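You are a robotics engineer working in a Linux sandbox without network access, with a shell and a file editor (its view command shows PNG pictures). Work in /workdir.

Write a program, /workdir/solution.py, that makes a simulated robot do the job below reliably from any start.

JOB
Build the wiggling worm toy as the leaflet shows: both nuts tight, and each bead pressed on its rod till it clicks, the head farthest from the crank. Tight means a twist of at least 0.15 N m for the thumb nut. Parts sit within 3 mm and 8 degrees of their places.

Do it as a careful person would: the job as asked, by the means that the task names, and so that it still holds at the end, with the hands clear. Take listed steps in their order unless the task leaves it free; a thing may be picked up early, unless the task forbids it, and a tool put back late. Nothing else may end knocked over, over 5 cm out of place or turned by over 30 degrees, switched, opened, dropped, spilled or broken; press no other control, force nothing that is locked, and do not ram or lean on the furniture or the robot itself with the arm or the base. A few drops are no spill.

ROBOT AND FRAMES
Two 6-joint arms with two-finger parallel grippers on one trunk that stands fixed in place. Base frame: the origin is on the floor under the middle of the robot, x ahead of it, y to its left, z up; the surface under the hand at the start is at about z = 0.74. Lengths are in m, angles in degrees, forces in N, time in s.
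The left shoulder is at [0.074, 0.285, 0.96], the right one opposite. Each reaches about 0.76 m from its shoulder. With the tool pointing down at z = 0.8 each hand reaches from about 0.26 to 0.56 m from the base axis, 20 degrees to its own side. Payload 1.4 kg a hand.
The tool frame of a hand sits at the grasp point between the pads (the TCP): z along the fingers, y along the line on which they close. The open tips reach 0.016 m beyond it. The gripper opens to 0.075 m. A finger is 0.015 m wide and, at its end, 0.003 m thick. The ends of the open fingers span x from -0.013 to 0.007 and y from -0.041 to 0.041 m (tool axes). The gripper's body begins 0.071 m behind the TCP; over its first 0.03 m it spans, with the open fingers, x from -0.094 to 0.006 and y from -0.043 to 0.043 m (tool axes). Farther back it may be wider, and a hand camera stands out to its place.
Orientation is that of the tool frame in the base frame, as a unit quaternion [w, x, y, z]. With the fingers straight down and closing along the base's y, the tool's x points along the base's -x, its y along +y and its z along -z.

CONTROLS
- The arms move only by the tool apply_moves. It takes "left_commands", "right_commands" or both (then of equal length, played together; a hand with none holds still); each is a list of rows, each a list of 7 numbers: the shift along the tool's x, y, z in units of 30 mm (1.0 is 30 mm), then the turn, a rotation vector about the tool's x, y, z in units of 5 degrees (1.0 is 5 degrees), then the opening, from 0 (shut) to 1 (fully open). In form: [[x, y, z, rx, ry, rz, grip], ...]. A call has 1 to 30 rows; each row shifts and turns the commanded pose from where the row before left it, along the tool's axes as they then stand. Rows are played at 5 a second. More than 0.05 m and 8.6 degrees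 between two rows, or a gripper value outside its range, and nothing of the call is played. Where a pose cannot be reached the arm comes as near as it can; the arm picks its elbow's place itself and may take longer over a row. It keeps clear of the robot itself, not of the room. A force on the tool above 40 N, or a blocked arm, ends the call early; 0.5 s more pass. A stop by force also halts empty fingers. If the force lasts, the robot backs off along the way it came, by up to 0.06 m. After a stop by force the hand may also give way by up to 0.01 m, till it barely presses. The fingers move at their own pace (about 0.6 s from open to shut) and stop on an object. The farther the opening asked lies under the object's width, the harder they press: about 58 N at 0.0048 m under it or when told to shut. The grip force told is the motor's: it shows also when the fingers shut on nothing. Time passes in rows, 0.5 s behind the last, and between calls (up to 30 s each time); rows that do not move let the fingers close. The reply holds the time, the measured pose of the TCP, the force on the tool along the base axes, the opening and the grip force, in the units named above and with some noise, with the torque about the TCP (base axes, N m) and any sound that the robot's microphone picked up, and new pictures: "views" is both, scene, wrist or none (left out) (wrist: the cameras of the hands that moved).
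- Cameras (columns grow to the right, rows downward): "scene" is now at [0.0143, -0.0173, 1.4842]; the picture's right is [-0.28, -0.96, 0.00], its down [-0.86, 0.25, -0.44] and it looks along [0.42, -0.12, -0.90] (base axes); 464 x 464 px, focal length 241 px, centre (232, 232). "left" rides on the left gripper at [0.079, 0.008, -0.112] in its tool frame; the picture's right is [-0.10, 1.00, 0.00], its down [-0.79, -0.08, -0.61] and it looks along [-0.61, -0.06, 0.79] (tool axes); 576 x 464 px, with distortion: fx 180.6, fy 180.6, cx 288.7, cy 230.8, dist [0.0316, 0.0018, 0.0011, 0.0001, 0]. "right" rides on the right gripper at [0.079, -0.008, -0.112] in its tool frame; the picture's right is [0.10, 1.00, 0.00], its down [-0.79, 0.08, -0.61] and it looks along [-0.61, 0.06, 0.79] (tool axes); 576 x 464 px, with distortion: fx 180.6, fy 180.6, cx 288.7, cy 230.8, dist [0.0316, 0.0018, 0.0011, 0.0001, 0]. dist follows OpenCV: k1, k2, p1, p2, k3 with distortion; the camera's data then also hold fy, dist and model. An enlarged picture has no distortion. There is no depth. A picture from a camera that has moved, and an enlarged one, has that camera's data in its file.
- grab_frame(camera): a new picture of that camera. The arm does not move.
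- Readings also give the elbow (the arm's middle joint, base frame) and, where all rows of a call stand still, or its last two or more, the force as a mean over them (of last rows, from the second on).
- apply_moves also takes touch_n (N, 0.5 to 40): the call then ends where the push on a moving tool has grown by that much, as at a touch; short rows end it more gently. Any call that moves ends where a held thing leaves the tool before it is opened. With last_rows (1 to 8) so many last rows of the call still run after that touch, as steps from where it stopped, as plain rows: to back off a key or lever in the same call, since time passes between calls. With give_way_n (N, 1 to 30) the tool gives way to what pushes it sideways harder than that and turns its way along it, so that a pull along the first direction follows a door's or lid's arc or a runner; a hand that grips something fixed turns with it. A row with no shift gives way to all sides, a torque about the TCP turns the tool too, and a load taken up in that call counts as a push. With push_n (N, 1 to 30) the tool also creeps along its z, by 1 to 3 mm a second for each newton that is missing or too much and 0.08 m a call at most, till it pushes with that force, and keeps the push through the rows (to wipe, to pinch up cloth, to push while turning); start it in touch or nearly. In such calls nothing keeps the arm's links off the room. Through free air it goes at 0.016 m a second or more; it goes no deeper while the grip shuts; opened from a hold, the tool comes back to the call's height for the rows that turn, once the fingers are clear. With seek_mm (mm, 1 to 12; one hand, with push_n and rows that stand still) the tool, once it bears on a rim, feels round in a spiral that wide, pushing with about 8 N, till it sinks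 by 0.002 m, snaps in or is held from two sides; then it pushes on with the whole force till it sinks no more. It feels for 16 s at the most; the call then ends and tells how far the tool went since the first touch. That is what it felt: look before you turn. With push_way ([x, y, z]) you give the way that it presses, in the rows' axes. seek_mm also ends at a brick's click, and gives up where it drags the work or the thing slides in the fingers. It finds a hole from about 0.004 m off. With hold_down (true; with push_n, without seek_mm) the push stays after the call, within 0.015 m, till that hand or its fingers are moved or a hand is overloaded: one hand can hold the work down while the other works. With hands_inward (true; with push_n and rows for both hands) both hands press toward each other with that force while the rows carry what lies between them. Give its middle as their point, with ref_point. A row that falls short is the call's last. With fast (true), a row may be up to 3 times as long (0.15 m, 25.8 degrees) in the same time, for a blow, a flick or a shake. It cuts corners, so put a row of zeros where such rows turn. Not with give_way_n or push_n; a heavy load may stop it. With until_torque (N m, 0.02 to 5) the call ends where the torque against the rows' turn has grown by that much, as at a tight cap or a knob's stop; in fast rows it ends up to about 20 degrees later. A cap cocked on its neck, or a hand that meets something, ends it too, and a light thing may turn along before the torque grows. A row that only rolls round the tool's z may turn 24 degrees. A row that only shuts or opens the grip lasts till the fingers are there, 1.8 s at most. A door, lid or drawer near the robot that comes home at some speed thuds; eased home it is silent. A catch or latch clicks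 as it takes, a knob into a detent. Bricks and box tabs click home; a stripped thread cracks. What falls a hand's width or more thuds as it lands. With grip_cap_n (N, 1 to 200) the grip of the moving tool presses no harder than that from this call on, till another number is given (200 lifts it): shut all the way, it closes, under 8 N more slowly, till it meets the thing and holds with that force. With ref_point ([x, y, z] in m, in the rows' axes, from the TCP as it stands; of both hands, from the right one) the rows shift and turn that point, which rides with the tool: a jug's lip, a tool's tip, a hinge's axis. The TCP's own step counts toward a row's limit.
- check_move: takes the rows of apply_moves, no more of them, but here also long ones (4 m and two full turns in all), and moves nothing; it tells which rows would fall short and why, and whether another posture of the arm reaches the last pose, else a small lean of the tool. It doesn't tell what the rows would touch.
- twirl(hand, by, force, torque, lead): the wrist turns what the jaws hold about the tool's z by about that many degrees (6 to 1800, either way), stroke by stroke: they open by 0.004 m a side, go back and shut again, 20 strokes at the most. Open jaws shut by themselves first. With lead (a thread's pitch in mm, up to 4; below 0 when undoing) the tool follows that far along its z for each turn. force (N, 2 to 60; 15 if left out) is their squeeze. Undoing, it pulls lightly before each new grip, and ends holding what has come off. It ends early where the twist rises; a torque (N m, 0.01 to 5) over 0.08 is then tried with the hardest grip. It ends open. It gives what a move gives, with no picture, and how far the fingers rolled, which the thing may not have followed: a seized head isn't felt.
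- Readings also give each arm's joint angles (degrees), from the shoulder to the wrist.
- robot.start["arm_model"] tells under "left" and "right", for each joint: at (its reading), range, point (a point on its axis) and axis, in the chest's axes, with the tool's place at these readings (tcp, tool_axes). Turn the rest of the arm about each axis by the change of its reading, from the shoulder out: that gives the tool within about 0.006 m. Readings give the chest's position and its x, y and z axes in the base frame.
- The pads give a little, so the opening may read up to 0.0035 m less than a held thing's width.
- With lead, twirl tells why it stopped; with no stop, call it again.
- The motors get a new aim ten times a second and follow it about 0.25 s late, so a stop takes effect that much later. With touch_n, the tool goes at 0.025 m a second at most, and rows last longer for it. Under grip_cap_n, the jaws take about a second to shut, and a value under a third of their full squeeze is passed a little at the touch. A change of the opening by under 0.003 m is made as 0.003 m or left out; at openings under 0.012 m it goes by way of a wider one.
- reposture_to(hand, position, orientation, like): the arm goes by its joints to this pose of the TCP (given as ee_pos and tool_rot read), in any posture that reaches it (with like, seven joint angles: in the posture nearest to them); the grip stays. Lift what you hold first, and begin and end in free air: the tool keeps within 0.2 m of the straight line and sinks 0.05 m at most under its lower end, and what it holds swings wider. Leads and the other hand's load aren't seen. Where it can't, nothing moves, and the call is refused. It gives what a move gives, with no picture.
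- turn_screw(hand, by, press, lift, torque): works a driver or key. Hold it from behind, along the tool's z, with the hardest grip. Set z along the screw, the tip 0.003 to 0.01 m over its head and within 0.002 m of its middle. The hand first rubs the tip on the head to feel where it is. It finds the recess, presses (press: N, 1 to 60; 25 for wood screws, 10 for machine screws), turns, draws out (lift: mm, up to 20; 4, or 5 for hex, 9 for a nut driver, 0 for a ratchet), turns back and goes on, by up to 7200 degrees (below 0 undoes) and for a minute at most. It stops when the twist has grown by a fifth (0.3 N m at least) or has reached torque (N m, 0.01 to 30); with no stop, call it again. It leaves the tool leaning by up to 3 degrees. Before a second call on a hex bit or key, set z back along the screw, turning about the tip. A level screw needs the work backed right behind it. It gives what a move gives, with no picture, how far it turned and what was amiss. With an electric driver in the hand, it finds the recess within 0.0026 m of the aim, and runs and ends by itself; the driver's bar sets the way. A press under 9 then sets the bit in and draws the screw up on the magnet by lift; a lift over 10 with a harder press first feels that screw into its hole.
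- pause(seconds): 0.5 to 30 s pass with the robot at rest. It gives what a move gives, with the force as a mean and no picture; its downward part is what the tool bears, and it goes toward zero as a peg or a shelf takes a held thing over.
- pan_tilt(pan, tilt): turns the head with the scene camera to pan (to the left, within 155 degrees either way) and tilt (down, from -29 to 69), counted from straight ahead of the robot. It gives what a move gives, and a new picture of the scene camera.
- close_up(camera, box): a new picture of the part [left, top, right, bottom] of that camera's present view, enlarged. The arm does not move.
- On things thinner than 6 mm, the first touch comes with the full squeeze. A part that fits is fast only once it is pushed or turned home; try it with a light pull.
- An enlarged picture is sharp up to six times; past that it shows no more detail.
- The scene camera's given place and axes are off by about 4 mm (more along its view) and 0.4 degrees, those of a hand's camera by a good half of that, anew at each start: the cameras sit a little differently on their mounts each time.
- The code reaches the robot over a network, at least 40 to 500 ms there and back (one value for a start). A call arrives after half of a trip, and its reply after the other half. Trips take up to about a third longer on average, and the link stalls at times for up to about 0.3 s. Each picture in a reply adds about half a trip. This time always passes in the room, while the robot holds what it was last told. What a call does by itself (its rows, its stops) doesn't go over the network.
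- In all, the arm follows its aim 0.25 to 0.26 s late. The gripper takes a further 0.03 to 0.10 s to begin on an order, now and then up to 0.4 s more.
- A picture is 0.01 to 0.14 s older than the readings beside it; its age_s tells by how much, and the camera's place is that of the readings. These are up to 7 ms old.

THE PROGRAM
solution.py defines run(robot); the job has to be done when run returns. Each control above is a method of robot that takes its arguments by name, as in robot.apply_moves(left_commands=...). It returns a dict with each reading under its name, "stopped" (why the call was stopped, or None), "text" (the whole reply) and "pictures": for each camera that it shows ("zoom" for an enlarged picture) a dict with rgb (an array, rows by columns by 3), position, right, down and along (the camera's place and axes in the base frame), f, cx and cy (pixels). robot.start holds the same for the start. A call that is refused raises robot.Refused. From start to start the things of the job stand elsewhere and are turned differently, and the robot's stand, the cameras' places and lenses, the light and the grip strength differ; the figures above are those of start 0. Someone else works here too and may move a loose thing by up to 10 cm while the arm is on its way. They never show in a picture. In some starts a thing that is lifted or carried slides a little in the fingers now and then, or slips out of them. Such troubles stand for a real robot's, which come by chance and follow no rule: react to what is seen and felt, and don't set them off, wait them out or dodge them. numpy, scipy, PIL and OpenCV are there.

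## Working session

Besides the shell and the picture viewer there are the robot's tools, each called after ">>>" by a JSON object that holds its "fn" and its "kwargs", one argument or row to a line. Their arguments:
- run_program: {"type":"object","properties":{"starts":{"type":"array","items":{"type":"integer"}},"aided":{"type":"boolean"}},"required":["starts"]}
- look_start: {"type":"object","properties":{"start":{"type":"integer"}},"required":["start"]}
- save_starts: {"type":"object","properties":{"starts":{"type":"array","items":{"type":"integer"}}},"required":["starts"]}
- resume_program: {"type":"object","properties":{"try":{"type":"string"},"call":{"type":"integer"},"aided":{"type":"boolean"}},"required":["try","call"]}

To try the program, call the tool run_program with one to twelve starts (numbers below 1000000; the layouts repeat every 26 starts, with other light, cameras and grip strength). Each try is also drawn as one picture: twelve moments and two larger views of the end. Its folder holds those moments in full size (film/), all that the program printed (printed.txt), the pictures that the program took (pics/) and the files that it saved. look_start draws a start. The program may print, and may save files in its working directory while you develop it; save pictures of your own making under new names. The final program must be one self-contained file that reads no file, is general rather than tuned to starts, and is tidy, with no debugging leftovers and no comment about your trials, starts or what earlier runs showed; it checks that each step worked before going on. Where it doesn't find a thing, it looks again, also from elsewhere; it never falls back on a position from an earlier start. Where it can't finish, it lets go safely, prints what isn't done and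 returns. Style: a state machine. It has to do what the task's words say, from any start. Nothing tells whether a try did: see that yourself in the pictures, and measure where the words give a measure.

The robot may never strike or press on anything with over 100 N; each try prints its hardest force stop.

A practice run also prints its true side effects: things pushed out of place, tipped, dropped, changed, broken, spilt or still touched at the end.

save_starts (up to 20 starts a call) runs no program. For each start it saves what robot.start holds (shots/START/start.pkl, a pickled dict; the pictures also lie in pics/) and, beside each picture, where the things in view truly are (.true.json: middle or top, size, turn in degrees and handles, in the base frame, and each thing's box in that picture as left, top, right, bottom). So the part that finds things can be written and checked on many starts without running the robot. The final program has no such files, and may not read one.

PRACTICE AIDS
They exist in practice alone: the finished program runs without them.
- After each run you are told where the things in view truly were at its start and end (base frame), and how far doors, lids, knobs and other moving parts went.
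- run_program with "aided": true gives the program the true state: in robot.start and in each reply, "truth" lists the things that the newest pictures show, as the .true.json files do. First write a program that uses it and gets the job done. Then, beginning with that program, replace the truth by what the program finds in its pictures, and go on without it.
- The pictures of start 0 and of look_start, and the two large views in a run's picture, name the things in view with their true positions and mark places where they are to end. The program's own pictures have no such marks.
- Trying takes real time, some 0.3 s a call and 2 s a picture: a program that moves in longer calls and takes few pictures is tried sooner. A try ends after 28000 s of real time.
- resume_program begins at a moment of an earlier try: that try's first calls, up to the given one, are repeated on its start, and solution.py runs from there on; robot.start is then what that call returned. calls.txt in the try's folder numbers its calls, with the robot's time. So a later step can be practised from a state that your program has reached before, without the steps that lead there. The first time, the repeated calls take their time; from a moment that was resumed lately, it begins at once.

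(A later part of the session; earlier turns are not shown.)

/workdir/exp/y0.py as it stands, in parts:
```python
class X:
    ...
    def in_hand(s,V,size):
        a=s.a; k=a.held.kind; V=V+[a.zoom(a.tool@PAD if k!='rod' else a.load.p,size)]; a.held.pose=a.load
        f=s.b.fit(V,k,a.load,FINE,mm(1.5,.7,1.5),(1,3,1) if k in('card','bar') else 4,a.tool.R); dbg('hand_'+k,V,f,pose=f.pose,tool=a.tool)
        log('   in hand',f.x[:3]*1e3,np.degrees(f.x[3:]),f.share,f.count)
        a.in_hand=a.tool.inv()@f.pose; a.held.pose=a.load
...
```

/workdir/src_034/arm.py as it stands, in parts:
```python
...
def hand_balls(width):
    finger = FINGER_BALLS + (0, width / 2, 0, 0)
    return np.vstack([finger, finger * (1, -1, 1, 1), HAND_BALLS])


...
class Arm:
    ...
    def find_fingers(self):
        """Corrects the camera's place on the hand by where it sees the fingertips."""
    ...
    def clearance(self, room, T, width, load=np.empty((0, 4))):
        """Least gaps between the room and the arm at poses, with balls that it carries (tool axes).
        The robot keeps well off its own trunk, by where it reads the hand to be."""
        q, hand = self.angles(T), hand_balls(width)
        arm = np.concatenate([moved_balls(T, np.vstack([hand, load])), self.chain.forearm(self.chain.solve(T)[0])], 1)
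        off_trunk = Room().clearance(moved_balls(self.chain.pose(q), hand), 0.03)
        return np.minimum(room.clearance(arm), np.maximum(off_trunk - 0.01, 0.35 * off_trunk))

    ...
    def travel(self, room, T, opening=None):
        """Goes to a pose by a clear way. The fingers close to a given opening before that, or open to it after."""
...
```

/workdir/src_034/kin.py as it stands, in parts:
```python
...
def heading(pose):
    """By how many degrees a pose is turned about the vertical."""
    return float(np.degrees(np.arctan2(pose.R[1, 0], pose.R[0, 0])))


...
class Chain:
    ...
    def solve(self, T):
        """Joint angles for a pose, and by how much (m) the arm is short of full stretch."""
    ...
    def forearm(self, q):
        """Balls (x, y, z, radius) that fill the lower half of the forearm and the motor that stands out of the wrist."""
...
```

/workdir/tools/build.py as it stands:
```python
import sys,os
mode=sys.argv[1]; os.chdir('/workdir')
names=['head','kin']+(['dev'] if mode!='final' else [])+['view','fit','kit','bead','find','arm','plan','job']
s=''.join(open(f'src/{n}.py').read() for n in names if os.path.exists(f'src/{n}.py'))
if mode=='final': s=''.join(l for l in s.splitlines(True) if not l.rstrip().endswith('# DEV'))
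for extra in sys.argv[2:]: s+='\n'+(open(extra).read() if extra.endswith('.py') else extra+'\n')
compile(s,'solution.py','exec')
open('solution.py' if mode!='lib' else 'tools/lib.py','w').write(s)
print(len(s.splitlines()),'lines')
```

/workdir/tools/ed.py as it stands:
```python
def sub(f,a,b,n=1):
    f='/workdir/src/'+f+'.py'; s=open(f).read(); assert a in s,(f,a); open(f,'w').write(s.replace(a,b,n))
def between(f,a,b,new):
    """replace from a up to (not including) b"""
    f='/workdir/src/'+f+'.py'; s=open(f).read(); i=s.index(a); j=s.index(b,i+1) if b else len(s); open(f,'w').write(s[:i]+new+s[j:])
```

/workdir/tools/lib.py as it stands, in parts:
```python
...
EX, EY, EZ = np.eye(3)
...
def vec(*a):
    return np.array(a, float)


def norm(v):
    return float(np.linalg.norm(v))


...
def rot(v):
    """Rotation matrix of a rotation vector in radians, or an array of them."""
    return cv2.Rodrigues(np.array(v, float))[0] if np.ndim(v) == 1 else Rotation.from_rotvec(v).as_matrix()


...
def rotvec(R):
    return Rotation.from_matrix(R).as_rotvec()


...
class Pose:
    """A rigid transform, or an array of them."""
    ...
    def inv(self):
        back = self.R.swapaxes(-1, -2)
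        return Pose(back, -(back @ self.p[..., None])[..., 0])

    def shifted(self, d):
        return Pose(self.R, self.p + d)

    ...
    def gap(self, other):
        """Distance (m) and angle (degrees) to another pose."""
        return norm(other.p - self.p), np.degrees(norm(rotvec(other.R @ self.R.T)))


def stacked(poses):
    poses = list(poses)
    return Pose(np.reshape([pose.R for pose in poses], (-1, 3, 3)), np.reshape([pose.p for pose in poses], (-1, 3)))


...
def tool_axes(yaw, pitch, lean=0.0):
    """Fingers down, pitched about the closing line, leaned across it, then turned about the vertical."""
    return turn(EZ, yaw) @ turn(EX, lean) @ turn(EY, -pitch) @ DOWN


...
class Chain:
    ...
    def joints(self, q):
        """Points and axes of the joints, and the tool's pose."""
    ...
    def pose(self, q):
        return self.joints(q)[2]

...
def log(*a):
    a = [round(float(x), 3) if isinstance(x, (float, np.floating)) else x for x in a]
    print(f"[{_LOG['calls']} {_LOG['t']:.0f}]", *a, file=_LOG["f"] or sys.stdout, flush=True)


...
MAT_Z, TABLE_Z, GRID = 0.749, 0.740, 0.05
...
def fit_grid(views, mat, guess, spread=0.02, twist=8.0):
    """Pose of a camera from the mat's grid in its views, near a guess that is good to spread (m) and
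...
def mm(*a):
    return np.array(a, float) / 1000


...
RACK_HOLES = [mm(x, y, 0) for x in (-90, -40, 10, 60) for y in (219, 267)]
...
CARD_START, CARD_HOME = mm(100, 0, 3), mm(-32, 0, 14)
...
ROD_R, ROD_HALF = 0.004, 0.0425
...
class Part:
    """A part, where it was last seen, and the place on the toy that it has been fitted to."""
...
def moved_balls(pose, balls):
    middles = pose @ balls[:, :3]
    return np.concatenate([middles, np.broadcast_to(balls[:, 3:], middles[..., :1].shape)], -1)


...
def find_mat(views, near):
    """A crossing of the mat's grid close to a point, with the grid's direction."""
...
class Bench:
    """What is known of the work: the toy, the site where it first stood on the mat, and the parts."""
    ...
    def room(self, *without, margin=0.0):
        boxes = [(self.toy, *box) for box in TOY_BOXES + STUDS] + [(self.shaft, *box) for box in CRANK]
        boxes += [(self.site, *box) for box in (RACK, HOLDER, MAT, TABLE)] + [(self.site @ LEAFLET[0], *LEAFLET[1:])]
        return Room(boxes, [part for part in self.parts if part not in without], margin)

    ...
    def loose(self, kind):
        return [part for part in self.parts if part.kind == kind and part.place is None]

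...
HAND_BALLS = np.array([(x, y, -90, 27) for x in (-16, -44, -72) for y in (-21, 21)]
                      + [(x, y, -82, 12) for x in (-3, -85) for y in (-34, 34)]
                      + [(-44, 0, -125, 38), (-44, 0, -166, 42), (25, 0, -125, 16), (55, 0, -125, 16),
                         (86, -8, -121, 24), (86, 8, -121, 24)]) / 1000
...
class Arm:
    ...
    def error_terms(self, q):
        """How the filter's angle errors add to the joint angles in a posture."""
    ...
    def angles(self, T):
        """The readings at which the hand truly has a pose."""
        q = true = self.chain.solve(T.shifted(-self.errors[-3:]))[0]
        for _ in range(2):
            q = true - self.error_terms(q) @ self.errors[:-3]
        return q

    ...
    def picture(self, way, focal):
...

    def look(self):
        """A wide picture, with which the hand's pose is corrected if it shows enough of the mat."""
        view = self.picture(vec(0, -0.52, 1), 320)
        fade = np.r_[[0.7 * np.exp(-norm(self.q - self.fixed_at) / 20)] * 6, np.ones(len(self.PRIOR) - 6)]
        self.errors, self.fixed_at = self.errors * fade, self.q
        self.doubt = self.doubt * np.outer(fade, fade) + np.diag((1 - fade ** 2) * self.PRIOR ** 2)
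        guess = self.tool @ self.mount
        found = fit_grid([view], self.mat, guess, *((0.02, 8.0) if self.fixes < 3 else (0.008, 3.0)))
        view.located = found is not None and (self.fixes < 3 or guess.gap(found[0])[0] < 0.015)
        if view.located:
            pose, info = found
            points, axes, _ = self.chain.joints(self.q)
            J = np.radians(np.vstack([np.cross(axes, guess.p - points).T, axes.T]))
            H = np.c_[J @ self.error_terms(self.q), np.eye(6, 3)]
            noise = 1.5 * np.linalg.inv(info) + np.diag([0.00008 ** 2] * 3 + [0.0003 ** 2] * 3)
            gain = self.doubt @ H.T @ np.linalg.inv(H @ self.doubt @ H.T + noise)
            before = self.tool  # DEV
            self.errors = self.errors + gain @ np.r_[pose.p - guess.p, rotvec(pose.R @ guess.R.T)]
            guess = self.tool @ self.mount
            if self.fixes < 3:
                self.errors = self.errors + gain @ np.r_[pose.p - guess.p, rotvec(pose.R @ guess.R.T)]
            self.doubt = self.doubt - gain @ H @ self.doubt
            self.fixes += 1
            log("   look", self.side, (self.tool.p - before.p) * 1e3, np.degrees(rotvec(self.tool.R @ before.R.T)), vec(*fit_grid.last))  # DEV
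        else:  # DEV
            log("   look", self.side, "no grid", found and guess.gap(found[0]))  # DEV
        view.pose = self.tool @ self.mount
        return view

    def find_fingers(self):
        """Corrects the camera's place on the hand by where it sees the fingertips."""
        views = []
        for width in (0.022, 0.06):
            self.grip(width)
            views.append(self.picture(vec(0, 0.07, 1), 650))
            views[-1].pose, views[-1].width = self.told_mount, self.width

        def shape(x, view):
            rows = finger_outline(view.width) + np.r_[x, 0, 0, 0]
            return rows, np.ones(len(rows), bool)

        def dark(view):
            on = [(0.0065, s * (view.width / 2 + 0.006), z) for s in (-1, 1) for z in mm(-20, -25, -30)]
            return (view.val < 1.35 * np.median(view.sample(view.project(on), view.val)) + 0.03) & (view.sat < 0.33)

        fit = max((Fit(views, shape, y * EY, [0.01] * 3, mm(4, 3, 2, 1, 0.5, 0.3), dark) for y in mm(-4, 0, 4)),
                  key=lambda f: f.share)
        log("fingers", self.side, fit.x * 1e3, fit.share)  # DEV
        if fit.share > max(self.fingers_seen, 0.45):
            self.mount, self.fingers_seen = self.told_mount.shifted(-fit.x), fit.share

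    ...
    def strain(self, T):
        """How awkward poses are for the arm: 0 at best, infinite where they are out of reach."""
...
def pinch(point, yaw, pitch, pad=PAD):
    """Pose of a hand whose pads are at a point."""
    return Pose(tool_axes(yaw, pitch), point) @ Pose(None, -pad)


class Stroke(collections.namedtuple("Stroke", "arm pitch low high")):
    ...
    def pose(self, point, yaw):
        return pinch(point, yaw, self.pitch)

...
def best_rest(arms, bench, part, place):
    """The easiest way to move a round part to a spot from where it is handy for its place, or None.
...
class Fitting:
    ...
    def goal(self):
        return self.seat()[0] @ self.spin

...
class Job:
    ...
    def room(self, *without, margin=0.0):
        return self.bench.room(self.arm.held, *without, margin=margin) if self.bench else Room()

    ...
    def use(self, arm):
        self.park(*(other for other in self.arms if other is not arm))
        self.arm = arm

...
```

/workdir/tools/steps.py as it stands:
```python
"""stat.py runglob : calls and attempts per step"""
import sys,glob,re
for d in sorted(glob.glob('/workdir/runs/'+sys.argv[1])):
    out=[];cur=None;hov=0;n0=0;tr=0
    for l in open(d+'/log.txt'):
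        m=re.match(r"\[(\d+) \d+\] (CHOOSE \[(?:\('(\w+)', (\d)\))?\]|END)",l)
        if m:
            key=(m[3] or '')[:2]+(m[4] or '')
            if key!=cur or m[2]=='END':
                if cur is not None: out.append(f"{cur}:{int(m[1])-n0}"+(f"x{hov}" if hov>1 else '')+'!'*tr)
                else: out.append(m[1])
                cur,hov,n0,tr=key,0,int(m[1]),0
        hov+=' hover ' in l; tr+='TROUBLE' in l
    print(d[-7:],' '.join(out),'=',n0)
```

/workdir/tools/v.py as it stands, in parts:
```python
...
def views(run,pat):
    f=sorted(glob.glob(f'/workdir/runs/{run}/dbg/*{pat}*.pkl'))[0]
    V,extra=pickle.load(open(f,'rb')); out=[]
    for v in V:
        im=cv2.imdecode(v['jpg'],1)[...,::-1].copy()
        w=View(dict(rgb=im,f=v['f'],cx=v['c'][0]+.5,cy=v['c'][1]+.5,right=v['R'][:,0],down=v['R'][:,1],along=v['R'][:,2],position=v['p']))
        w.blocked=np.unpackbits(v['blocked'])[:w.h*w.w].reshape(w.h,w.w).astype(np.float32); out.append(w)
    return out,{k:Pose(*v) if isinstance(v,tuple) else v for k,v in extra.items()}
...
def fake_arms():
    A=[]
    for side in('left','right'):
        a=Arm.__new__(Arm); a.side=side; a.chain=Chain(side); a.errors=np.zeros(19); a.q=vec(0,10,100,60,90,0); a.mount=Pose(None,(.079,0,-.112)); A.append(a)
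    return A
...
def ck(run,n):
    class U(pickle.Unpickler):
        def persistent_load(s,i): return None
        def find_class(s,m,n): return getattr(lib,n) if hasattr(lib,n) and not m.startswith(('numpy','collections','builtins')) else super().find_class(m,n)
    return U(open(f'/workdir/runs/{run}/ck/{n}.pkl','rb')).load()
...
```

```bash
cd /workdir && sed -n '/^def grid_points/,$p' src/view.py | sed -n 79,100p; for s in 109 127 122; do echo == $s; grep " look \|fingers" runs/034_start$s/log.txt | head -14 | sed 's/  */ /g' | cut -c1-110; done; echo; for d in runs/034_*; do echo -n "${d##*start}: $(grep -c 'no grid' $d/log.txt)/$(grep -c ' look ' $d/log.txt) "; done; grep -h "no grid 0" runs/034_*/log.txt | sed 's/  */ /g' | tr '\n' ';'
```

```text
    for limit in (10, 7, 5, 3.5, 2.5, 1.5, 1.2, 1.0):
        d = rays @ R.T
        to = np.tile(-p, (len(d), 1))
        to[index, across] += GRID * np.round((p[across] - p[2] * d[index, across] / d[:, 2]) / GRID)
        n = np.cross(to, line)
        gain = focal / np.linalg.norm((n @ R)[:, :2], axis=1)
        r = gain * np.sum(n * d, 1)
        J = gain[:, None] * np.c_[-np.cross(line, d), np.cross(d, n)]
        w = tukey(r, limit)
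        info = J.T @ (J * w[:, None])
        step = -np.linalg.solve(info + hold, J.T @ (w * r) + hold @ np.r_[p - start.p, rotvec(R @ start.R.T)])
        p, R = p + step[:3], rot(step[3:]) @ R
    good = np.abs(r) < 0.8
    fit_grid.last = (len(r), good.mean(), np.std(r[good]), np.sum(good & (across == 0)), np.sum(good & (across == 1)))  # DEV
    if good.mean() < 0.5 or min(np.sum(good & (across == 0)), np.sum(good & (across == 1))) < 25:
        return None
    return mat @ Pose(R, p), info
== 109
[12 19] look left [ 1.53 2.86 -0.29] [0.46 2.57 1.23] [1970. 1. 0.16 846. 1124. ]
[16 22] fingers left [-0.97 1.11 0.88] 0.779
[18 27] look left [-0.62 3.7 -1.04] [0.5 0.22 0.15] [1900. 1. 0.23 1125. 775. ]
[20 30] look left [-0.76 0.04 -1.22] [-0.52 -0.02 -0.31] [1659. 1. 0.12 766. 889. ]
[23 40] look right [ 0.72 -9.68 -4.58] [-1.01 5.07 -2.97] [1282. 1. 0.07 569. 713. ]
[27 44] fingers right [-0.81 0.96 0.41] 0.745
[29 48] look right [-1.82 -3.1 -2.13] [-0.31 0.62 0.02] [1590. 1. 0.04 937. 653. ]
[31 51] look right [ 0.29 -0.97 -1.31] [ 0.35 -0.04 0.27] [1528. 1. 0.07 693. 835. ]
[44 63] look right [2.42 0.29 1.62] [ 0.15 -0.7 -0.13] [1531. 1. 0.06 743. 788. ]
[46 65] look right [0.54 0.41 0.23] [ 0.05 -0.11 0.08] [1482. 1. 0.06 718. 764. ]
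[48 69] look right [ 2.52 2.39 -0.16] [ 0.43 -0.21 0.06] [1001. 1. 0.07 415. 586. ]
[51 77] look right no grid (0.015591470759852932, 0.9341316350334903)
[56 81] look right [-14.48 0.15 -4.91] [-0.96 1.71 0.3 ] [851. 1. 0.04 575. 276. ]
[59 85] TROUBLE Hindered("something is in the fingers' way")
== 127
[12 20] look left [ 4.93 -5.1 -0.12] [-1.15 -2.9 2.4 ] [1586. 1. 0.17 582. 1004. ]
[16 24] fingers left [ 1.32 0.55 -3. ] 0.672
[18 28] look left [-2.32 0.81 1.6 ] [ 0.55 -0.11 -0.01] [1460. 1. 0.25 737. 722. ]
[20 32] look left [ 0.71 1.8 -2.64] [ 0.49 -0.09 -0.16] [1392. 1. 0.17 529. 863. ]
[23 42] look right [ 6.48 0.48 -0.73] [ 1.67 1.16 -1.84] [1205. 1. 0.07 499. 706. ]
[27 46] fingers right [ 5.83 1.36 -2.06] 0.718
[29 51] look right [-6.33 -1.57 0.38] [-0.15 -0.03 -0.12] [1109. 1. 0.04 612. 497. ]
[31 55] look right [ 0.18 -3.21 -3.38] [-1.46 0.56 0.04] [1263. 1. 0.07 481. 782. ]
[34 62] look right [ 1.66 1.13 13.47] [ 0.29 -0.74 0.05] [1028. 1. 0.05 686. 342. ]
[38 66] look right [ 0.17 -0.4 -0.27] [ 0.02 0.05 -0.02] [710. 1. 0.05 441. 269. ]
[44 74] look right [-0.39 -1.04 -0.35] [-0.08 0.17 -0.07] [883. 1. 0.05 598. 285. ]
[49 79] look right [ 1.35 -1.39 0.44] [-0.12 -0.12 -0.18] [1464. 1. 0.05 813. 651. ]
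[52 82] look right [ 0.57 -0.27 0.28] [-0.04 -0.05 -0.07] [1406. 1. 0.05 806. 600. ]
[55 87] look right [ 0.57 -0.57 -0.02] [-0. -0.01 -0.05] [1436. 1. 0.06 819. 617. ]
== 122
[12 19] look left [ 0.5 -12. 3.73] [ 2.73 -2.89 -2.09] [1627. 1. 0.15 603. 1024. ]
[16 23] fingers left [ 1.31 2.33 -0.3 ] 0.631
[18 27] look left [ 0.64 3.94 -0.46] [ 0.26 -0.42 0.23] [1572. 1. 0.24 747. 822. ]
[20 31] look left [-0.39 0.24 -1.89] [ 0.35 0.13 -0.26] [1467. 1. 0.12 580. 881. ]
[23 41] look right [ -3.91 -11.7 -2.15] [ 0.4 1.94 -0.8 ] [2338. 1. 0.06 877. 1461. ]
[27 44] fingers right [-0.05 0.61 -1.38] 0.755
[29 49] look right [-1.38 -0.76 0.36] [-0.49 0.11 -0.05] [1299. 1. 0.04 693. 606. ]
[31 52] look right [ 0.04 0.04 -0.61] [-0.1 0.03 0.2 ] [1354. 1. 0.07 545. 809. ]
[34 58] look right [-1.57 2.11 -0.44] [-0.09 -0.02 0.18] [1323. 1. 0.06 726. 597. ]
[38 62] look right [-0.25 0.79 0.17] [ 0.01 -0.04 0.08] [1247. 1. 0.05 695. 552. ]
[43 69] look right [ 1.11 -1.47 -0.43] [ 0.01 -0.07 -0.09] [1407. 1. 0.03 763. 644. ]
[48 74] look right [ 0.28 -0.71 0.64] [-0.11 0.01 -0.17] [1396. 1. 0.05 716. 680. ]
[51 76] look right [-0.45 1.4 0.33] [-0.01 -0.01 0.12] [1124. 1. 0.04 562. 562. ]
[59 84] look right [ 0.1 -0.38 0.24] [-0.02 0.02 -0.06] [1041. 1. 0.04 521. 520. ]

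107: 1/232 109: 1/52 111: 23/277 113: 10/312 114: 4/223 115: 4/211 122: 2/64 123: 4/227 124: 1/213 126: 1/217 127: 0/206 128: 0/249 
```

```bash
cd /workdir/tools && cat > e1.py <<'EOF'
from ed import *
sub('view','if good.mean() < 0.5 or','if good.mean() < 0.82 or')
between('arm','    def look(self):','    def find_fingers','''    def sensitivity(self):
        """How the camera's pose (shift, turn) changes with the filter's errors."""
        terms = self.error_terms(self.q)
        points, axes, tool = self.chain.joints(self.q + terms @ self.errors[:-3])
        return np.c_[np.radians(np.vstack([np.cross(axes, tool @ self.mount.p - points).T, axes.T])) @ terms, np.eye(6, 3)]

    def learn(self, pose, info):
        """Corrects the errors by a measured pose of the camera."""
        noise, before = 1.5 * np.linalg.inv(info) + np.diag([0.00008 ** 2] * 3 + [0.0003 ** 2] * 3), self.errors
        for _ in range(3):
            H, guess = self.sensitivity(), self.tool @ self.mount
            gain = self.doubt @ H.T @ np.linalg.inv(H @ self.doubt @ H.T + noise)
            self.errors = before + gain @ (np.r_[pose.p - guess.p, rotvec(pose.R @ guess.R.T)] + H @ (self.errors - before))
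        self.doubt, self.fixes = self.doubt - gain @ H @ self.doubt, self.fixes + 1

    def forget_play(self):
        """What is known of the joints' play fades as the arm moves."""
        fade = np.r_[[0.7 * np.exp(-norm(self.q - self.fixed_at) / 20)] * 6, np.ones(len(self.PRIOR) - 6)]
        self.errors, self.fixed_at = self.errors * fade, self.q
        self.doubt = self.doubt * np.outer(fade, fade) + np.diag((1 - fade ** 2) * self.PRIOR ** 2)

    def look(self):
        """A wide picture, with which the hand's pose is corrected if it shows enough of the mat."""
        view = self.picture(vec(0, -0.52, 1), 320)
        self.forget_play()
        H = self.sensitivity()[:3]
        spread = min(0.007 + np.sqrt(np.trace(H @ self.doubt @ H.T)), 0.02)
        found = fit_grid([view], self.mat, view.pose, spread, 8.0 if self.fixes < 3 else 3.0)
        view.located = found is not None and view.pose.gap(found[0])[0] < 2.2 * spread
        before = self.tool  # DEV
        if view.located:
            self.learn(*found)
            log("   look", self.side, (self.tool.p - before.p) * 1e3, np.degrees(rotvec(self.tool.R @ before.R.T)), vec(*fit_grid.last))  # DEV
        else:  # DEV
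            log("   look", self.side, "no grid", found and view.pose.gap(found[0]), vec(*fit_grid.last))  # DEV
        view.pose = self.tool @ self.mount
        return view

''')
EOF
python3 e1.py && python3 build.py lib && grep -n "fit_grid" ../src/*.py && cat > t2.py <<'EOF'
from v import *
import copy
rng=np.random.default_rng(0)
def trial(c,poses,mount_late):
    a=fake_arms()[1]; a.doubt=np.diag(a.PRIOR**2); a.fixes=0; a.fixed_at=a.q
    t=copy.deepcopy(a); t.errors=rng.normal(0,1,19)*a.PRIOR*np.r_[[1]*6,[.6]*6,.4,.4,.5,.5,.5,.5,.5]
    shift=rng.normal(0,.0018,3); t.mount=a.mount.shifted(shift)@Pose(rot(rng.normal(0,np.radians(.13),3)))
    good=a.mount.shifted(shift+rng.normal(0,.0004,3)); site=Pose(None,(c[0]-.1,c[1],MAT_Z)); s=a.chain.sign
    if not mount_late: a.mount=good
    for far,y,z,yaw,pitch in poses:
        T=site@stacked(Pose(tool_axes(s*yaw,pitch),mm(x,s*y,z)) for x in range(far,-76,-15)); ok=a.strain(T)<1.2; T=T[np.argmax(ok) if ok.any() else -1]
        a.q=t.q=a.angles(T); t.errors[:6]=rng.normal(0,1,6)*a.PLAY; a.forget_play(); a.learn(t.tool@t.mount,np.diag([1e8]*3+[1e7]*3)); a.mount=good
    T=site@pinch(mm(min(100,(.56-c[0])*1e3+100),-25,61),90,25); a.q=t.q=a.angles(T); a.forget_play(); t.errors[:6]=rng.normal(0,1,6)*a.PLAY
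    H=a.sensitivity()[:3]
    return norm(a.tool.p-t.tool.p)*1e3,np.sqrt(np.trace(H@a.doubt@H.T))*1e3
old=((-75,-170,200,0,15),(-75,-100,150,60,25),(-75,-30,140,20,35))
new=((-75,-170,200,0,15),(-75,-30,150,20,35),(60,-70,150,80,25))
for c in((.46,-.063),(.56,-.063),(.66,-.013)):
  for n,p,l in(('old late',old,1),('old',old,0),('new',new,0)):
    r=np.array([trial(c,p,l) for _ in range(60)]); print(c,n,np.percentile(r[:,0],[50,90,100]).round(1),r[:,1].mean().round(1))
EOF
python3 t2.py
```

```text
2555 lines
../src/arm.py:172:        found = fit_grid([view], self.mat, view.pose, spread, 8.0 if self.fixes < 3 else 3.0)
../src/arm.py:177:            log("   look", self.side, (self.tool.p - before.p) * 1e3, np.degrees(rotvec(self.tool.R @ before.R.T)), vec(*fit_grid.last))  # DEV
../src/arm.py:179:            log("   look", self.side, "no grid", found and view.pose.gap(found[0]), vec(*fit_grid.last))  # DEV
../src/arm.py:386:        found = fit_grid(views, mat, self.pose, 0.01, 0.5)
../src/arm.py:399:        found = fit_grid([view], mat, self.pose, 0.008, 1.0)
../src/arm.py:406:            log("   MAT", x * 1e3, y * 1e3, np.degrees(yaw), vec(*fit_grid.last))  # DEV
../src/view.py:124:def fit_grid(views, mat, guess, spread=0.02, twist=8.0):
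../src/view.py:187:    fit_grid.last = (len(r), good.mean(), np.std(r[good]), np.sum(good & (across == 0)), np.sum(good & (across == 1)))  # DEV
(0.46, -0.063) old late [ 5.9 13.  18.7] 7.7
(0.46, -0.063) old [ 3.8  9.2 11.7] 7.6
(0.46, -0.063) new [2.3 4.3 5.1] 1.9
(0.56, -0.063) old late [ 7.1 12.9 28.7] 9.9
(0.56, -0.063) old [ 4.4 10.8 13.4] 9.9
(0.56, -0.063) new [2.6 5.  5.9] 2.3
(0.66, -0.013) old late [ 6.8 10.5 17.4] 5.5
(0.66, -0.013) old [ 3.9  7.  10.5] 5.6
(0.66, -0.013) new [2.8 4.6 7.8] 2.3
```

```bash
cd /workdir/tools && cat > e1.py <<'EOF'
from ed import *
between('job','            for y, z, yaw, pitch in ((-170','            if not arm.is_calibrated:\n                raise','''            for farthest, y, z, yaw, pitch in ((-75, -170, 200, 0, 15), (-75, -30, 150, 20, 35), (60, -70, 150, 80, 25),
                                               (-75, -100, 150, 60, 25), (-75, -60, 190, 40, 10), (-30, -120, 170, 25, 25)):
                if not arm.is_calibrated:
                    tools = self.bench.site @ stacked(Pose(tool_axes(sign * yaw, pitch), mm(x, sign * y, z))
                                                      for x in range(farthest, -76, -15))
                    self.use(arm)
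                    arm.travel(self.room(), tools[np.argmin(np.maximum(arm.strain(tools), 1.0))])
                    if arm.fingers_seen < 0.6:
                        arm.find_fingers()
                    arm.look()
''')
EOF
python3 e1.py && python3 build.py lib && sed -n 378,425p ../src/arm.py; grep -h "MAT" ../runs/034*/log.txt | awk '{print $8}' | sort -n | head -5 | tr '\n' ' '; cat > t2.py <<'EOF'
from v import *
lib.log=lambda *a:0
for run in sorted(glob.glob('/workdir/runs/034_start*')):
    run=os.path.basename(run); V,e=views(run,'survey'); fit_grid(V,find_mat(V,e['toy'].p),V[0].pose,.01,.5); print(np.round(fit_grid.last[:2],2),end=' ')
A=fake_arms()
for c in [(.46,-.063),(.51,.037),(.51,-.113),(.56,-.063),(.61,-.113),(.61,.087),(.66,-.063),(.66,-.013)]:
    b=Bench(Pose(None,(c[0]-.1,c[1],MAT_Z))); b.parts+=[Part('card',b.site@Pose(None,CARD_START))]+[Part('rod',b.site@Pose(None,h+ROD_HALF*EZ)) for h in RACK_HOLES]
    print('\n',c,end=' ')
    for a in A:
        s=a.chain.sign
        for farthest,y,z,yaw,pitch in ((-75, -170, 200, 0, 15), (-75, -30, 150, 20, 35), (60, -70, 150, 80, 25)):
            T=b.site@stacked(Pose(tool_axes(s*yaw,pitch),mm(x,s*y,z)) for x in range(farthest,-76,-15)); i=np.argmin(np.maximum(a.strain(T),1.0))
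            print(farthest-15*i,a.strain(T)[i].round(1),round(b.room().clearance(moved_balls(T[[i]],hand_balls(.075)),.1)[0]*1e3),end=' | ')
EOF
python3 t2.py
```

```text
2557 lines
        self.pose = View(self.robot.pan_tilt(pan=float(pan), tilt=float(tilt))["pictures"]["scene"]).told

    def zoom(self, point, size):
        way = self.pose.inv() @ point
        return self.place(self.camera.view(way, self.camera.first.h * way[2] / size))

    def locate(self, views, mat):
        """Fits the camera to the mat's grid, sharing the mismatch between the two. Gives the mat's pose, or None."""
        found = fit_grid(views, mat, self.pose, 0.01, 0.5)
        if found is None:
            return None
        shift, along = self.pose.p - found[0].p, found[0].R[:, 2]
        shift = (shift - 0.8 * along * shift[2] / along[2]) * (1, 1, 0)
        self.pose = found[0].shifted(shift)
        for view in views:
            self.place(view)
        return mat.shifted(shift)

    def follow_mat(self, view):
        """All places are reckoned from the mat: where a view shows that it has slid, the robot counts as moved."""
        mat = self.arms[0].mat
        found = fit_grid([view], mat, self.pose, 0.008, 1.0)
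        if found is None:
            return
        (pose, info), ways = found, np.c_[np.eye(6, 2), np.r_[np.cross(EZ, self.pose.p - mat.p), EZ]]
        seen = np.r_[pose.p - self.pose.p, rotvec(pose.R @ self.pose.R.T)]
        x, y, yaw = np.linalg.solve(ways.T @ info @ ways, ways.T @ info @ seen)
        if 0.0007 < np.hypot(x, y) + 0.15 * abs(yaw) < 0.025:
            log("   MAT", x * 1e3, y * 1e3, np.degrees(yaw), vec(*fit_grid.last))  # DEV
            shift = Pose().turned(rot(yaw * EZ), mat.p).shifted(vec(x, y, 0))
            view.pose = self.pose = shift @ self.pose
            for arm in self.arms:
                arm.shift_base(shift)

    def place(self, view):
        """Gives a view the camera's pose and marks what the arms hide in it."""
        view.pose = self.pose
        view.blocked[:] = 0
        balls = np.vstack([arm.bulk() for arm in self.arms])
        balls = balls[(self.pose.inv() @ balls[:, :3])[:, 2] > 0.1]
        for (u, v), r in zip(view.project(balls[:, :3]), view.scale(balls[:, :3]) * (balls[:, 3] + 0.003)):
            cv2.circle(view.blocked, (int(u), int(v)), int(r), 1.0, -1)
        return view
1. 1. 1. [9514.    1.] [10166.     1.] [10024.     1.] [9356.    1.] [9806.    1.] [9230.    1.] [9105.    1.] [9872.    1.] [9735.    1.] [9891.    1.] [9546.    1.] [9343.    1.] 
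 (0.46, -0.063) -75 0.3 100 | -75 0.3 73 | 60 0.3 70 | -75 0.5 47 | -75 0.4 73 | 60 0.4 70 | 
 (0.51, 0.037) -75 0.2 94 | -75 0.2 79 | 60 0.4 70 | -75 0.2 100 | -75 0.2 79 | 60 0.4 70 | 
 (0.51, -0.113) -75 0.3 100 | -75 0.3 79 | 60 0.6 70 | -75 0.3 90 | -75 0.3 79 | 60 0.5 70 | 
 (0.56, -0.063) -75 0.2 100 | -75 0.2 83 | 45 0.7 69 | -75 0.2 100 | -75 0.2 83 | 60 0.6 70 | 
 (0.61, -0.113) -75 0.3 100 | -75 0.2 83 | -30 0.9 69 | -75 0.2 100 | -75 0.1 83 | 45 0.8 69 | 
 (0.61, 0.087) -75 0.2 100 | -75 0.1 83 | 45 0.9 69 | -75 0.3 100 | -75 0.2 83 | -15 0.8 70 | 
 (0.66, -0.063) -75 0.4 100 | -75 0.2 83 | -60 0.6 70 | -75 0.2 100 | -75 0.1 83 | -15 0.7 70 | 
 (0.66, -0.013) -75 0.3 100 | -75 0.1 83 | -30 0.8 69 | -75 0.2 100 | -75 0.1 83 | -30 0.6 69 | 
```

```bash
cd /workdir && python3 tools/steps.py '034*' | cut -c1-220; grep -n "TROUBLE\|NO ROUTE\|TEXT" runs/034_start{111,114,123,128,113,107}/log.txt | grep -v "heard: snap" | sed 's/runs.034_start//; s/.log.txt:[0-9]*:/ /; s/  */ /g' | cut -c1-200 | head -60
```

```text
tart107 31 ca0:31 ba0:29 nu0:197x2 nu1:230 ro7:34 ro6:35 ro5:33 ro4:33 ro3:38 ro2:33 ro1:33 ro0:30 gr1:50 gr3:49 gr5:51 gr7:52 bl2:56 bl4:54 bl6:90 he0:50 :134 = 1373
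tart109 48 ca0:168! = 216
tart111 31 ca0:35 ba0:35 nu0:180 nu1:175 ro7:34 ro6:34 ro5:36 ro4:30 ro3:35 ro2:40 ro1:33 ro0:31 gr1:55 gr3:52 gr5:51 gr7:58 bl2:52 bl4:56 bl6:163! he0:214 :29 = 1459
tart113 48 ca0:41 ba0:38 nu0:170 nu1:215 ro7:41 ro6:36 ro5:32 ro4:62x2 ro3:32 ro2:33 ro1:30 ro0:32 gr1:59 gr3:101x4 gr5:74x2 gr7:233x2 bl2:55 bl4:63 bl6:69x2 he0:136 :42 = 1642
tart114 31 ca0:36 ba0:31 nu0:184! nu1:183 ro7:36 ro6:35 ro5:35 ro4:33 ro3:42! ro2:31 ro1:37 ro0:29 gr1:52 gr3:52 gr5:50 gr7:55 bl2:68x2 bl4:56 bl6:60 he0:57 :58!! = 1251
tart115 31 ca0:35 ba0:34 nu0:212 nu1:174 ro7:30 ro6:35 ro5:39 ro4:36 ro3:35 ro2:32 ro1:32 ro0:30 gr1:52 gr3:51 gr5:53 gr7:60 bl2:52 bl4:52 bl6:59 he0:56 :30 = 1220
tart122 31 ca0:33 ba0:31 nu0:194! nu1:119 = 408
tart123 31 ca0:35 ba0:30 nu0:170 nu1:179 ro7:35 ro6:31 ro5:36 ro4:32 ro3:31 ro2:29 ro1:31 ro0:33 gr1:57 gr3:55 gr5:51 gr7:56 bl2:56 bl4:51 bl6:121 he0:63 :60! = 1273
tart124 31 ca0:33 ba0:37 nu0:174 nu1:217 ro7:38 ro6:32 ro5:35 ro4:32 ro3:37 ro2:32 ro1:33 ro0:30 gr1:53 gr3:55 gr5:57 gr7:51 bl2:58 bl4:53 bl6:47 he0:51 :38 = 1224
tart126 31 ca0:39 ba0:32 nu0:181 nu1:203 ro7:30 ro6:30 ro5:36 ro4:33 ro3:36 ro2:30 ro1:29 ro0:31 gr1:53 gr3:68x2 gr5:58 gr7:48 bl2:49 bl4:53 bl6:51 he0:75x2 :48 = 1244
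tart127 31 ca0:33 ba0:35 nu0:175 nu1:170 ro7:32 ro6:35 ro5:31 ro4:35 ro3:35 ro2:32 ro1:33 ro0:36 gr1:54 gr3:51 gr5:52 gr7:64 bl2:51 bl4:52 bl6:53 he0:49 :21 = 1160
tart128 39 ca0:36! ba0:38! nu0:168! nu1:173 ro7:36 ro6:32 ro5:34 ro4:35 ro3:56x2 ro2:32 ro1:33 ro0:31 gr1:58 gr3:57 gr5:60 gr7:185 bl2:57 bl4:54 bl6:53 he0:106x4 :20 = 1393
111 [778 1146] TEXT stopped in row 5 (left hand): the held thing left the tool; the commanded pose is now the measured one
111 [830 1201] TEXT stopped in row 5 (right hand): the held thing left the tool; the commanded pose is now the measured one
111 [881 1254] TEXT stopped in row 5 (right hand): the held thing left the tool; the commanded pose is now the measured one
111 [939 1311] TEXT stopped in row 5 (right hand): the held thing left the tool; the commanded pose is now the measured one
111 [991 1363] TEXT stopped in row 5 (right hand): the held thing left the tool; the commanded pose is now the measured one
111 [1047 1422] TEXT stopped in row 5 (right hand): the held thing left the tool; the commanded pose is now the measured one
111 [1076 1463] TEXT stopped in row 2 (right hand): the force on the tool passed its limit at 40 N (the readings are from after the stop); the commanded pose is now the measured one
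111 [1083 1470] TEXT stopped in row 2 (right hand): the force on the tool passed its limit at 42 N (the readings are from after the stop); the commanded pose is now the measured one
111 [1090 1477] TEXT stopped in row 2 (right hand): the force on the tool passed its limit at 43 N (the readings are from after the stop); the commanded pose is now the measured one
111 [1097 1484] TEXT stopped in row 2 (right hand): the force on the tool passed its limit at 40 N (the readings are from after the stop); the commanded pose is now the measured one
111 [1104 1491] TEXT stopped in row 2 (right hand): the force on the tool passed its limit at 42 N (the readings are from after the stop); the commanded pose is now the measured one
111 [1111 1498] TEXT stopped in row 2 (right hand): the force on the tool passed its limit at 41 N (the readings are from after the stop); the commanded pose is now the measured one
111 [1114 1501] TROUBLE Hindered("the part can't be set down")
111 [1210 1634] TEXT stopped in row 5 (right hand): the held thing left the tool; the commanded pose is now the measured one
114 [99 134] TEXT right hand out of reach, approached as far as the arm can: row 21 (row 21: joint 4 at its end (1 is at the shoulder); short by 0.009 m and 2.0 degrees)
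114 [99 134] TROUBLE Hindered("the right arm can't get where it has to")
114 [605 943] TEXT right hand out of reach, approached as far as the arm can: row 19 (row 19: joint 4 at its end (1 is at the shoulder); short by 0.004 m and 1.0 degrees)
114 [605 943] TROUBLE Hindered("the right arm can't get where it has to")
114 [790 1154] TEXT stopped in row 3 (right hand): the held thing left the tool; the commanded pose is now the measured one
114 [891 1263] TEXT stopped in row 5 (right hand): the held thing left the tool; the commanded pose is now the measured one
114 [1014 1395] TEXT stopped in row 5 (right hand): the held thing left the tool; the commanded pose is now the measured one
114 [1070 1458] TEXT stopped in row 5 (right hand): the held thing left the tool; the commanded pose is now the measured one
114 [1130 1528] TEXT stopped in row 5 (right hand): the held thing left the tool; the commanded pose is now the measured one
114 [1187 1592] TEXT stopped in row 5 (right hand): the held thing left the tool; the commanded pose is now the measured one
114 [1194 1601] TEXT right hand out of reach, approached as far as the arm can: row 23 (row 23: joint 4 at its end (1 is at the shoulder); short by 0.006 m and 2.0 degrees)
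114 [1194 1601] TROUBLE Hindered("the right arm can't get where it has to")
114 [1195 1602] TEXT right hand out of reach, approached as far as the arm can: row 3 (row 3: joint 4 at its end (1 is at the shoulder); short by 0.011 m and 4.0 degrees)
114 [1195 1602] TROUBLE Hindered("the right arm can't get where it has to")
123 [809 1286] TEXT stopped in row 5 (right hand): the held thing left the tool; the commanded pose is now the measured one
123 [916 1417] TEXT stopped in row 5 (right hand): the held thing left the tool; the commanded pose is now the measured one
123 [972 1487] TEXT stopped in row 5 (right hand): the held thing left the tool; the commanded pose is now the measured one
123 [1144 1756] TEXT stopped in row 5 (right hand): the held thing left the tool; the commanded pose is now the measured one
123 [1240 1895] TROUBLE Hindered("the toy isn't seen where it was")
128 [40 71] TEXT right hand out of reach, approached as far as the arm can: row 21 (row 21: joint 4 at its end (1 is at the shoulder); short by 0.003 m and 0.0 degrees)
128 [40 71] TROUBLE Hindered("the right arm can't get where it has to")
128 [76 121] TEXT right hand out of reach, approached as far as the arm can: row 23 (row 23: joint 4 at its end (1 is at the shoulder); short by 0.006 m and 1.0 degrees)
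128 [76 121] TROUBLE Hindered("the right arm can't get where it has to")
128 [114 178] TEXT right hand out of reach, approached as far as the arm can: row 23 (row 23: joint 4 at its end (1 is at the shoulder); short by 0.006 m and 1.0 degrees)
128 [114 178] TROUBLE Hindered("the right arm can't get where it has to")
128 [795 1309] TEXT stopped in row 5 (left hand): the held thing left the tool; the commanded pose is now the measured one
128 [852 1384] TEXT stopped in row 5 (right hand): the held thing left the tool; the commanded pose is now the measured one
128 [912 1460] TEXT stopped in row 5 (right hand): the held thing left the tool; the commanded pose is now the measured one
128 [1097 1818] TEXT stopped in row 5 (left hand): the held thing left the tool; the commanded pose is now the measured one
128 [1154 1894] TEXT stopped in row 5 (right hand): the held thing left the tool; the commanded pose is now the measured one
128 [1208 1963] TEXT stopped in row 5 (right hand): the held thing left the tool; the commanded pose is now the measured one
128 [1261 2037] TEXT stopped in row 5 (left hand): the held thing left the tool; the commanded pose is now the measured one
113 [964 1321] TEXT stopped in row 5 (right hand): the held thing left the tool; the commanded pose is now the measured one
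113 [1038 1399] TEXT stopped in row 5 (right hand): the held thing left the tool; the commanded pose is now the measured one
113 [1326 1789] TEXT stopped in row 5 (right hand): the held thing left the tool; the commanded pose is now the measured one
113 [1390 1861] TEXT stopped in row 1 (right hand): the held thing left the tool; the commanded pose is now the measured one
113 [1594 2142] TEXT stopped in row 5 (left hand): the held thing left the tool; the commanded pose is now the measured one
107 [880 1246] TEXT stopped in row 5 (right hand): the held thing left the tool; the commanded pose is now the measured one
107 [932 1302] TEXT stopped in row 3 (right hand): the held thing left the tool; the commanded pose is now the measured one
107 [983 1356] TEXT stopped in row 5 (right hand): the held thing left the tool; the commanded pose is now the measured one
107 [1039 1418] TEXT stopped in row 5 (right hand): the held thing left the tool; the commanded pose is now the measured one
107 [1093 1480] TEXT stopped in row 5 (right hand): the held thing left the tool; the commanded pose is now the measured one
107 [1183 1592] TEXT stopped in row 5 (right hand): the held thing left the tool; the commanded pose is now the measured one
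```

```bash
cd /workdir && tools/l1 034_start111 1052 1135 " miss | toy | hover|stroke left|placed|twist|TEXT" 150 | cut -c1-5000; grep "examine\|tilt \| plan \|find \| missing" runs/034_start111/log.txt | sed -n '1,3p;18,40p' | sed 's/  */ /g' | cut -c1-200
```

```text
1052 look right [-0.45 0.45 -0.21] [-0.03 0.01 0.02] [2344. 1. 0.07 1305. 1039.]; 1053 seen blue [0.04 0.4 -1.84] [0. 0. 0.] 0.842 128; 1053 CHOOSE [('blue', 6)]; 1053 EXAMINE ; 1056 look right [1.1 1.69 0.47] [0.33 -0.24 0.09] [342. 1. 0.06 124. 218.]; 1057 hole 0.707; 1057 marks [1.96 -1.85 -2.98] 0.675 27; 1057 tilt 98.2 unseen 159 height 12.5 ('thumb nut', array([148.75, 245.38, 94.5]), {'yaw': -173.0, 'tilt': 0}); 1057 CHOOSE [('blue', 6)]; 1057 APPROACH ; 1057 plan right 12.892 at [-138.19 -394.57 3.5] [-0. 38. 121. 37. 114. -56.] pitch [-26. 0.] (array([-155. , 110. , 13.5]), 21); 1060 look right no grid None; 1061 seen blue [-1.87 -0.39 0.] [0. 0. 0.] 0.785 113; 1061 hole 0.073; 1061 TAKE ; 1065 look right no grid None; 1068 gripped 26.8 [0.45 -0.45 -0.14] 57.0; 1070 look right no grid None; 1071 in hand [-0.35 0.01 -0.13] [-0.96 -1.88 -0.44] 0.648 59 0.773; 1071 SET_DOWN ; 1073 look right no grid None; 1074 in hand [0.01 0.01 -0.01] [-0.03 -0.03 -0.01] 0.784 69 0.773; 1077 look right no grid None; 1078 down [1.59 -1.38 13.9]; 1080 look right no grid None; 1081 in hand [-0.04 0. -0.01] [0.04 0.08 0.05] 0.75 66 0.75; 1084 look right no grid None; 1085 down [0.29 -2.94 13.31]; 1087 look right no grid None; 1088 in hand [-0.03 -0. -0.] [0.03 0.06 0.03] 0.739 65 0.739; 1091 look right no grid None; 1092 down [-0.78 -2.57 12.81]; 1094 look right no grid None; 1095 in hand [0.01 -0.01 -0.] [-0.02 -0.05 -0.03] 0.773 68 0.773; 1098 look right no grid None; 1099 down [-0.32 -2.84 12.29]; 1101 look right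 no grid None; 1102 in hand [-0.64 0.12 -0.35] [0.56 1.48 1.17] 0.685 61 0.674; 1105 look right no grid None; 1106 down [1.09 -0.79 13.97]; 1108 look right no grid None; 1109 in hand [0.16 -0.07 0.27] [-0.08 -0.38 -0.48] 0.773 68 0.773; 1112 look right no grid None; 1113 down [-0.3 -1.55 12.98]; 1114 TROUBLE Hindered("the part can't be set down"); 1114 RECOVER ; 1114 SET_DOWN ; 1117 look right no grid None; 1118 in hand [0.11 -0. -0.2] [-0.24 -0.51 -0.35] 0.705 62 0.705; 1120 look right no grid None; 1121 down [0.17 0.2 1.37]; 1123 CHOOSE [('blue', 6)]; 1123 EXAMINE ; 1126 look right [1.16 1.76 0.53] [0.39 -0.26 0.09] [350. 1. 0.06 122. 228.]; 1127 hole 0.367; 1127 marks [0.2 0.21 -1.77] 0.6 24; 1127 tilt 80.801 unseen 160 height 12.5 ('thumb nut', array([150.44, 245.57, 94.5]), {'yaw': -173.0, 'tilt': 0}); 1127 CHOOSE [('blue', 6)]; 1127 APPROACH ; 1127 plan right 6.772 at [-139.88 -394.81 3.5] [-0. 38. 122. 36. 114. -56.] pitch [-26. -0.] (array([-155. , 110. , 13.5]), 5); 1130 look right no grid None; 1131 seen blue [-1.28 1.1 0.] [0. 0. 0.] 0.826 119; 1131 hole 0.052; 1131 TAKE ; 1134 look right no grid None; 
[10 9] find card [0.89]
[10 9] find rod [0.72 0.86 0.92 0.92 0.84 0.94 0.91 0.91]
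[32 56] plan left 3.424 at [100.05 -0.15 2.93] [ 23. 69. 42. 51. 57. -61.] pitch [33.98 -2. ] 
[887 1255] plan right 0.982 at [-156.55 -220.15 12.5 ] [ 16. 13. 145. 13. 79. -42.] pitch [16. -0.] 
[945 1312] plan right 1.101 at [ 105.53 -301.98 12.5 ] [-2. 46. 92. 16. 90. -1.] pitch [28. -0.] 
[997 1364] plan right 1.128 at [ 62.21 -241.76 12.5 ] [ 6. 42. 97. 21. 93. 7.] pitch [22. -0.] 
[1057 1432] tilt 98.2 unseen 159 height 12.5 ('thumb nut', array([148.75, 245.38, 94.5 ]), {'yaw': -173.0, 'tilt': 0})
[1057 1432] plan right 12.892 at [-138.19 -394.57 3.5 ] [ -0. 38. 121. 37. 114. -56.] pitch [-26. 0.] (array([-155. , 110. , 13.5]), 21)
[1127 1520] tilt 80.801 unseen 160 height 12.5 ('thumb nut', array([150.44, 245.57, 94.5 ]), {'yaw': -173.0, 'tilt': 0})
[1127 1520] plan right 6.772 at [-139.88 -394.81 3.5 ] [ -0. 38. 122. 36. 114. -56.] pitch [-26. -0.] (array([-155. , 110. , 13.5]), 5)
[1157 1571] tilt 0.0 unseen 67 height 12.203 ('grass card', array([ 115.09, -109.45, 21.5 ]), {'yaw': -91.0, 'tilt': 0})
[1158 1577] plan right 1.069 at [-145.72 107.24 13.5 ] [58. 45. 91. 23. 89. -1.] pitch [22. 0.] 
[1229 1663] tilt 80.676 unseen 74 height 13.537 ('head bead', array([3.62, 0.42, 1.5 ]), {'yaw': -116.0, 'tilt': 11})
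[1229 1663] plan right 3.588 at [ 171.81 -342.53 3.5 ] [-10. 52. 92. -8. 76. 1.] pitch [ 45.11 -10. ] (array([-155. , -140. , 12.5]), 3)
[1269 1749] tilt 39.528 unseen 24 height 13.211 ('head bead', array([ 6.64, -1.17, 0.5 ]), {'yaw': -24.0, 'tilt': 80})
[1271 1764] plan right 2.53 at [-139.56 -144.11 12.5 ] [ 29. 24. 128. 23. 98. 44.] pitch [10. -0.] (array([-155. , -140. , 12.5]), 4)
[1312 1831] tilt 116.573 unseen 36 height 13.244 ('head bead', array([-1.64, -3.77, 0.5 ]), {'yaw': 58.0, 'tilt': 116})
[1312 1831] plan right 12.637 at [-139.3 -143.5 12.5] [ 29. 24. 128. 23. 98. 44.] pitch [10. -0.] (array([ -95. , -290. , 13.5]), 83)
[1347 1878] tilt 81.539 unseen 340 height 13.153 ('head bead', array([ 3.53, 0.77, -0.5 ]), {'yaw': 113.0, 'tilt': 80})
[1347 1878] plan right 3.484 at [ -76.51 -292.43 13.5 ] [ -7. 18. 160. -40. 75. -14.] pitch [46. -0.] (array([-155. , -140. , 13.5]), 6)
[1377 1929] tilt 0.0 unseen 77 height 12.013 ('head bead', array([ 2.7 , -0.37, -0.5 ]), {'yaw': -159.0, 'tilt': 0})
[1377 1929] plan left 0.818 at [-139.63 -143.91 13.5 ] [61. 53. 75. 29. 87. 2.] pitch [22. -0.] 
```

```bash
cd /workdir && sed -n '/def forearm/,$p' src/kin.py; grep -n "LOW\|HIGH" src/kin.py; cd tools; cat > t2.py <<'EOF'
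from v import *
lib.log=lambda *a:0
J=ck('034_start111',1057); b=J.bench; p=b.loose('blue')[0]
pl=best_rest(J.arms,b,p,6); a=pl.arm; T=pl.goal@pl.in_hand.inv()
print(T.p,np.degrees(np.arcsin(-T.R[2,:2])),heading(T),a.angles(T).round(),a.errors[6:12].round(1),b.site.p)
T=T.shifted(.013*EZ); q=a.chain.solve(T)[0]
print((a.chain.joints(q)[0]*1e3).round()); print((a.chain.forearm(q)*1e3).round()); B=moved_balls(T,HAND_BALLS); print((B[np.argsort(B[:,2]-B[:,3])[:4]]*1e3).round())
EOF
python3 t2.py; ls ../runs/034_start111/film
```

```text
    def forearm(self, q):
        """Balls (x, y, z, radius) that fill the lower half of the forearm and the motor that stands out of the wrist."""
        a1, a2, a3, a4 = np.radians(q - self.ZERO).T[:4]
        elbow = self.OUT + 1j * self.UPPER * np.exp(-1j * a2)
        fore = complex(*self.FORE[::2]) * np.exp(-1j * (a2 + a3))
        motor = complex(self.MOTOR, -self.DROP) * np.exp(-1j * (a2 + a3 + a4))
        spots = elbow + np.array([0.6 * fore, 0.8 * fore, fore, fore + 0.5 * motor, fore + motor])
        balls = [spots.real * np.cos(a1), self.sign * spots.real * np.sin(a1), spots.imag, 0 * spots.imag]
        return np.transpose(balls) + np.r_[self.base, 0.042]
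113:    LOW = vec(-148, -20, 24, -88, 2, -118)
114:    HIGH = vec(173, 118, 175, 88, 178, 118)
[0.3  0.09 0.77] [52.  0.] -120.00000000000001 [ 57.  37. 128. -35.  88.  -1.] [-0.3 -0.3 -0.3 -2.1 -0.5 -1.5] [ 0.46 -0.01  0.75]
[[  60. -300.  960.]
 [  71. -283.  960.]
 [ 147. -159. 1180.]
 [ 216.  -49.  964.]
 [ 246.    1.  918.]
 [ 246.    1.  918.]]
[[ 188.  -93. 1050.   42.]
 [ 202.  -71. 1007.   42.]
 [ 216.  -49.  964.   42.]
 [ 242.   -6.  968.   42.]
 [ 268.   37.  972.   42.]]
[[217. -33. 788.  24.]
 [231. -41. 788.  24.]
 [232. -24. 815.  16.]
 [296.  20. 834.  12.]]
00_0s.png
01_56s.png
02_106s.png
03_196s.png
04_311s.png
05_482s.png
06_708s.png
07_871s.png
08_1077s.png
09_1400s.png
10_1726s.png
11_2025s.png
```

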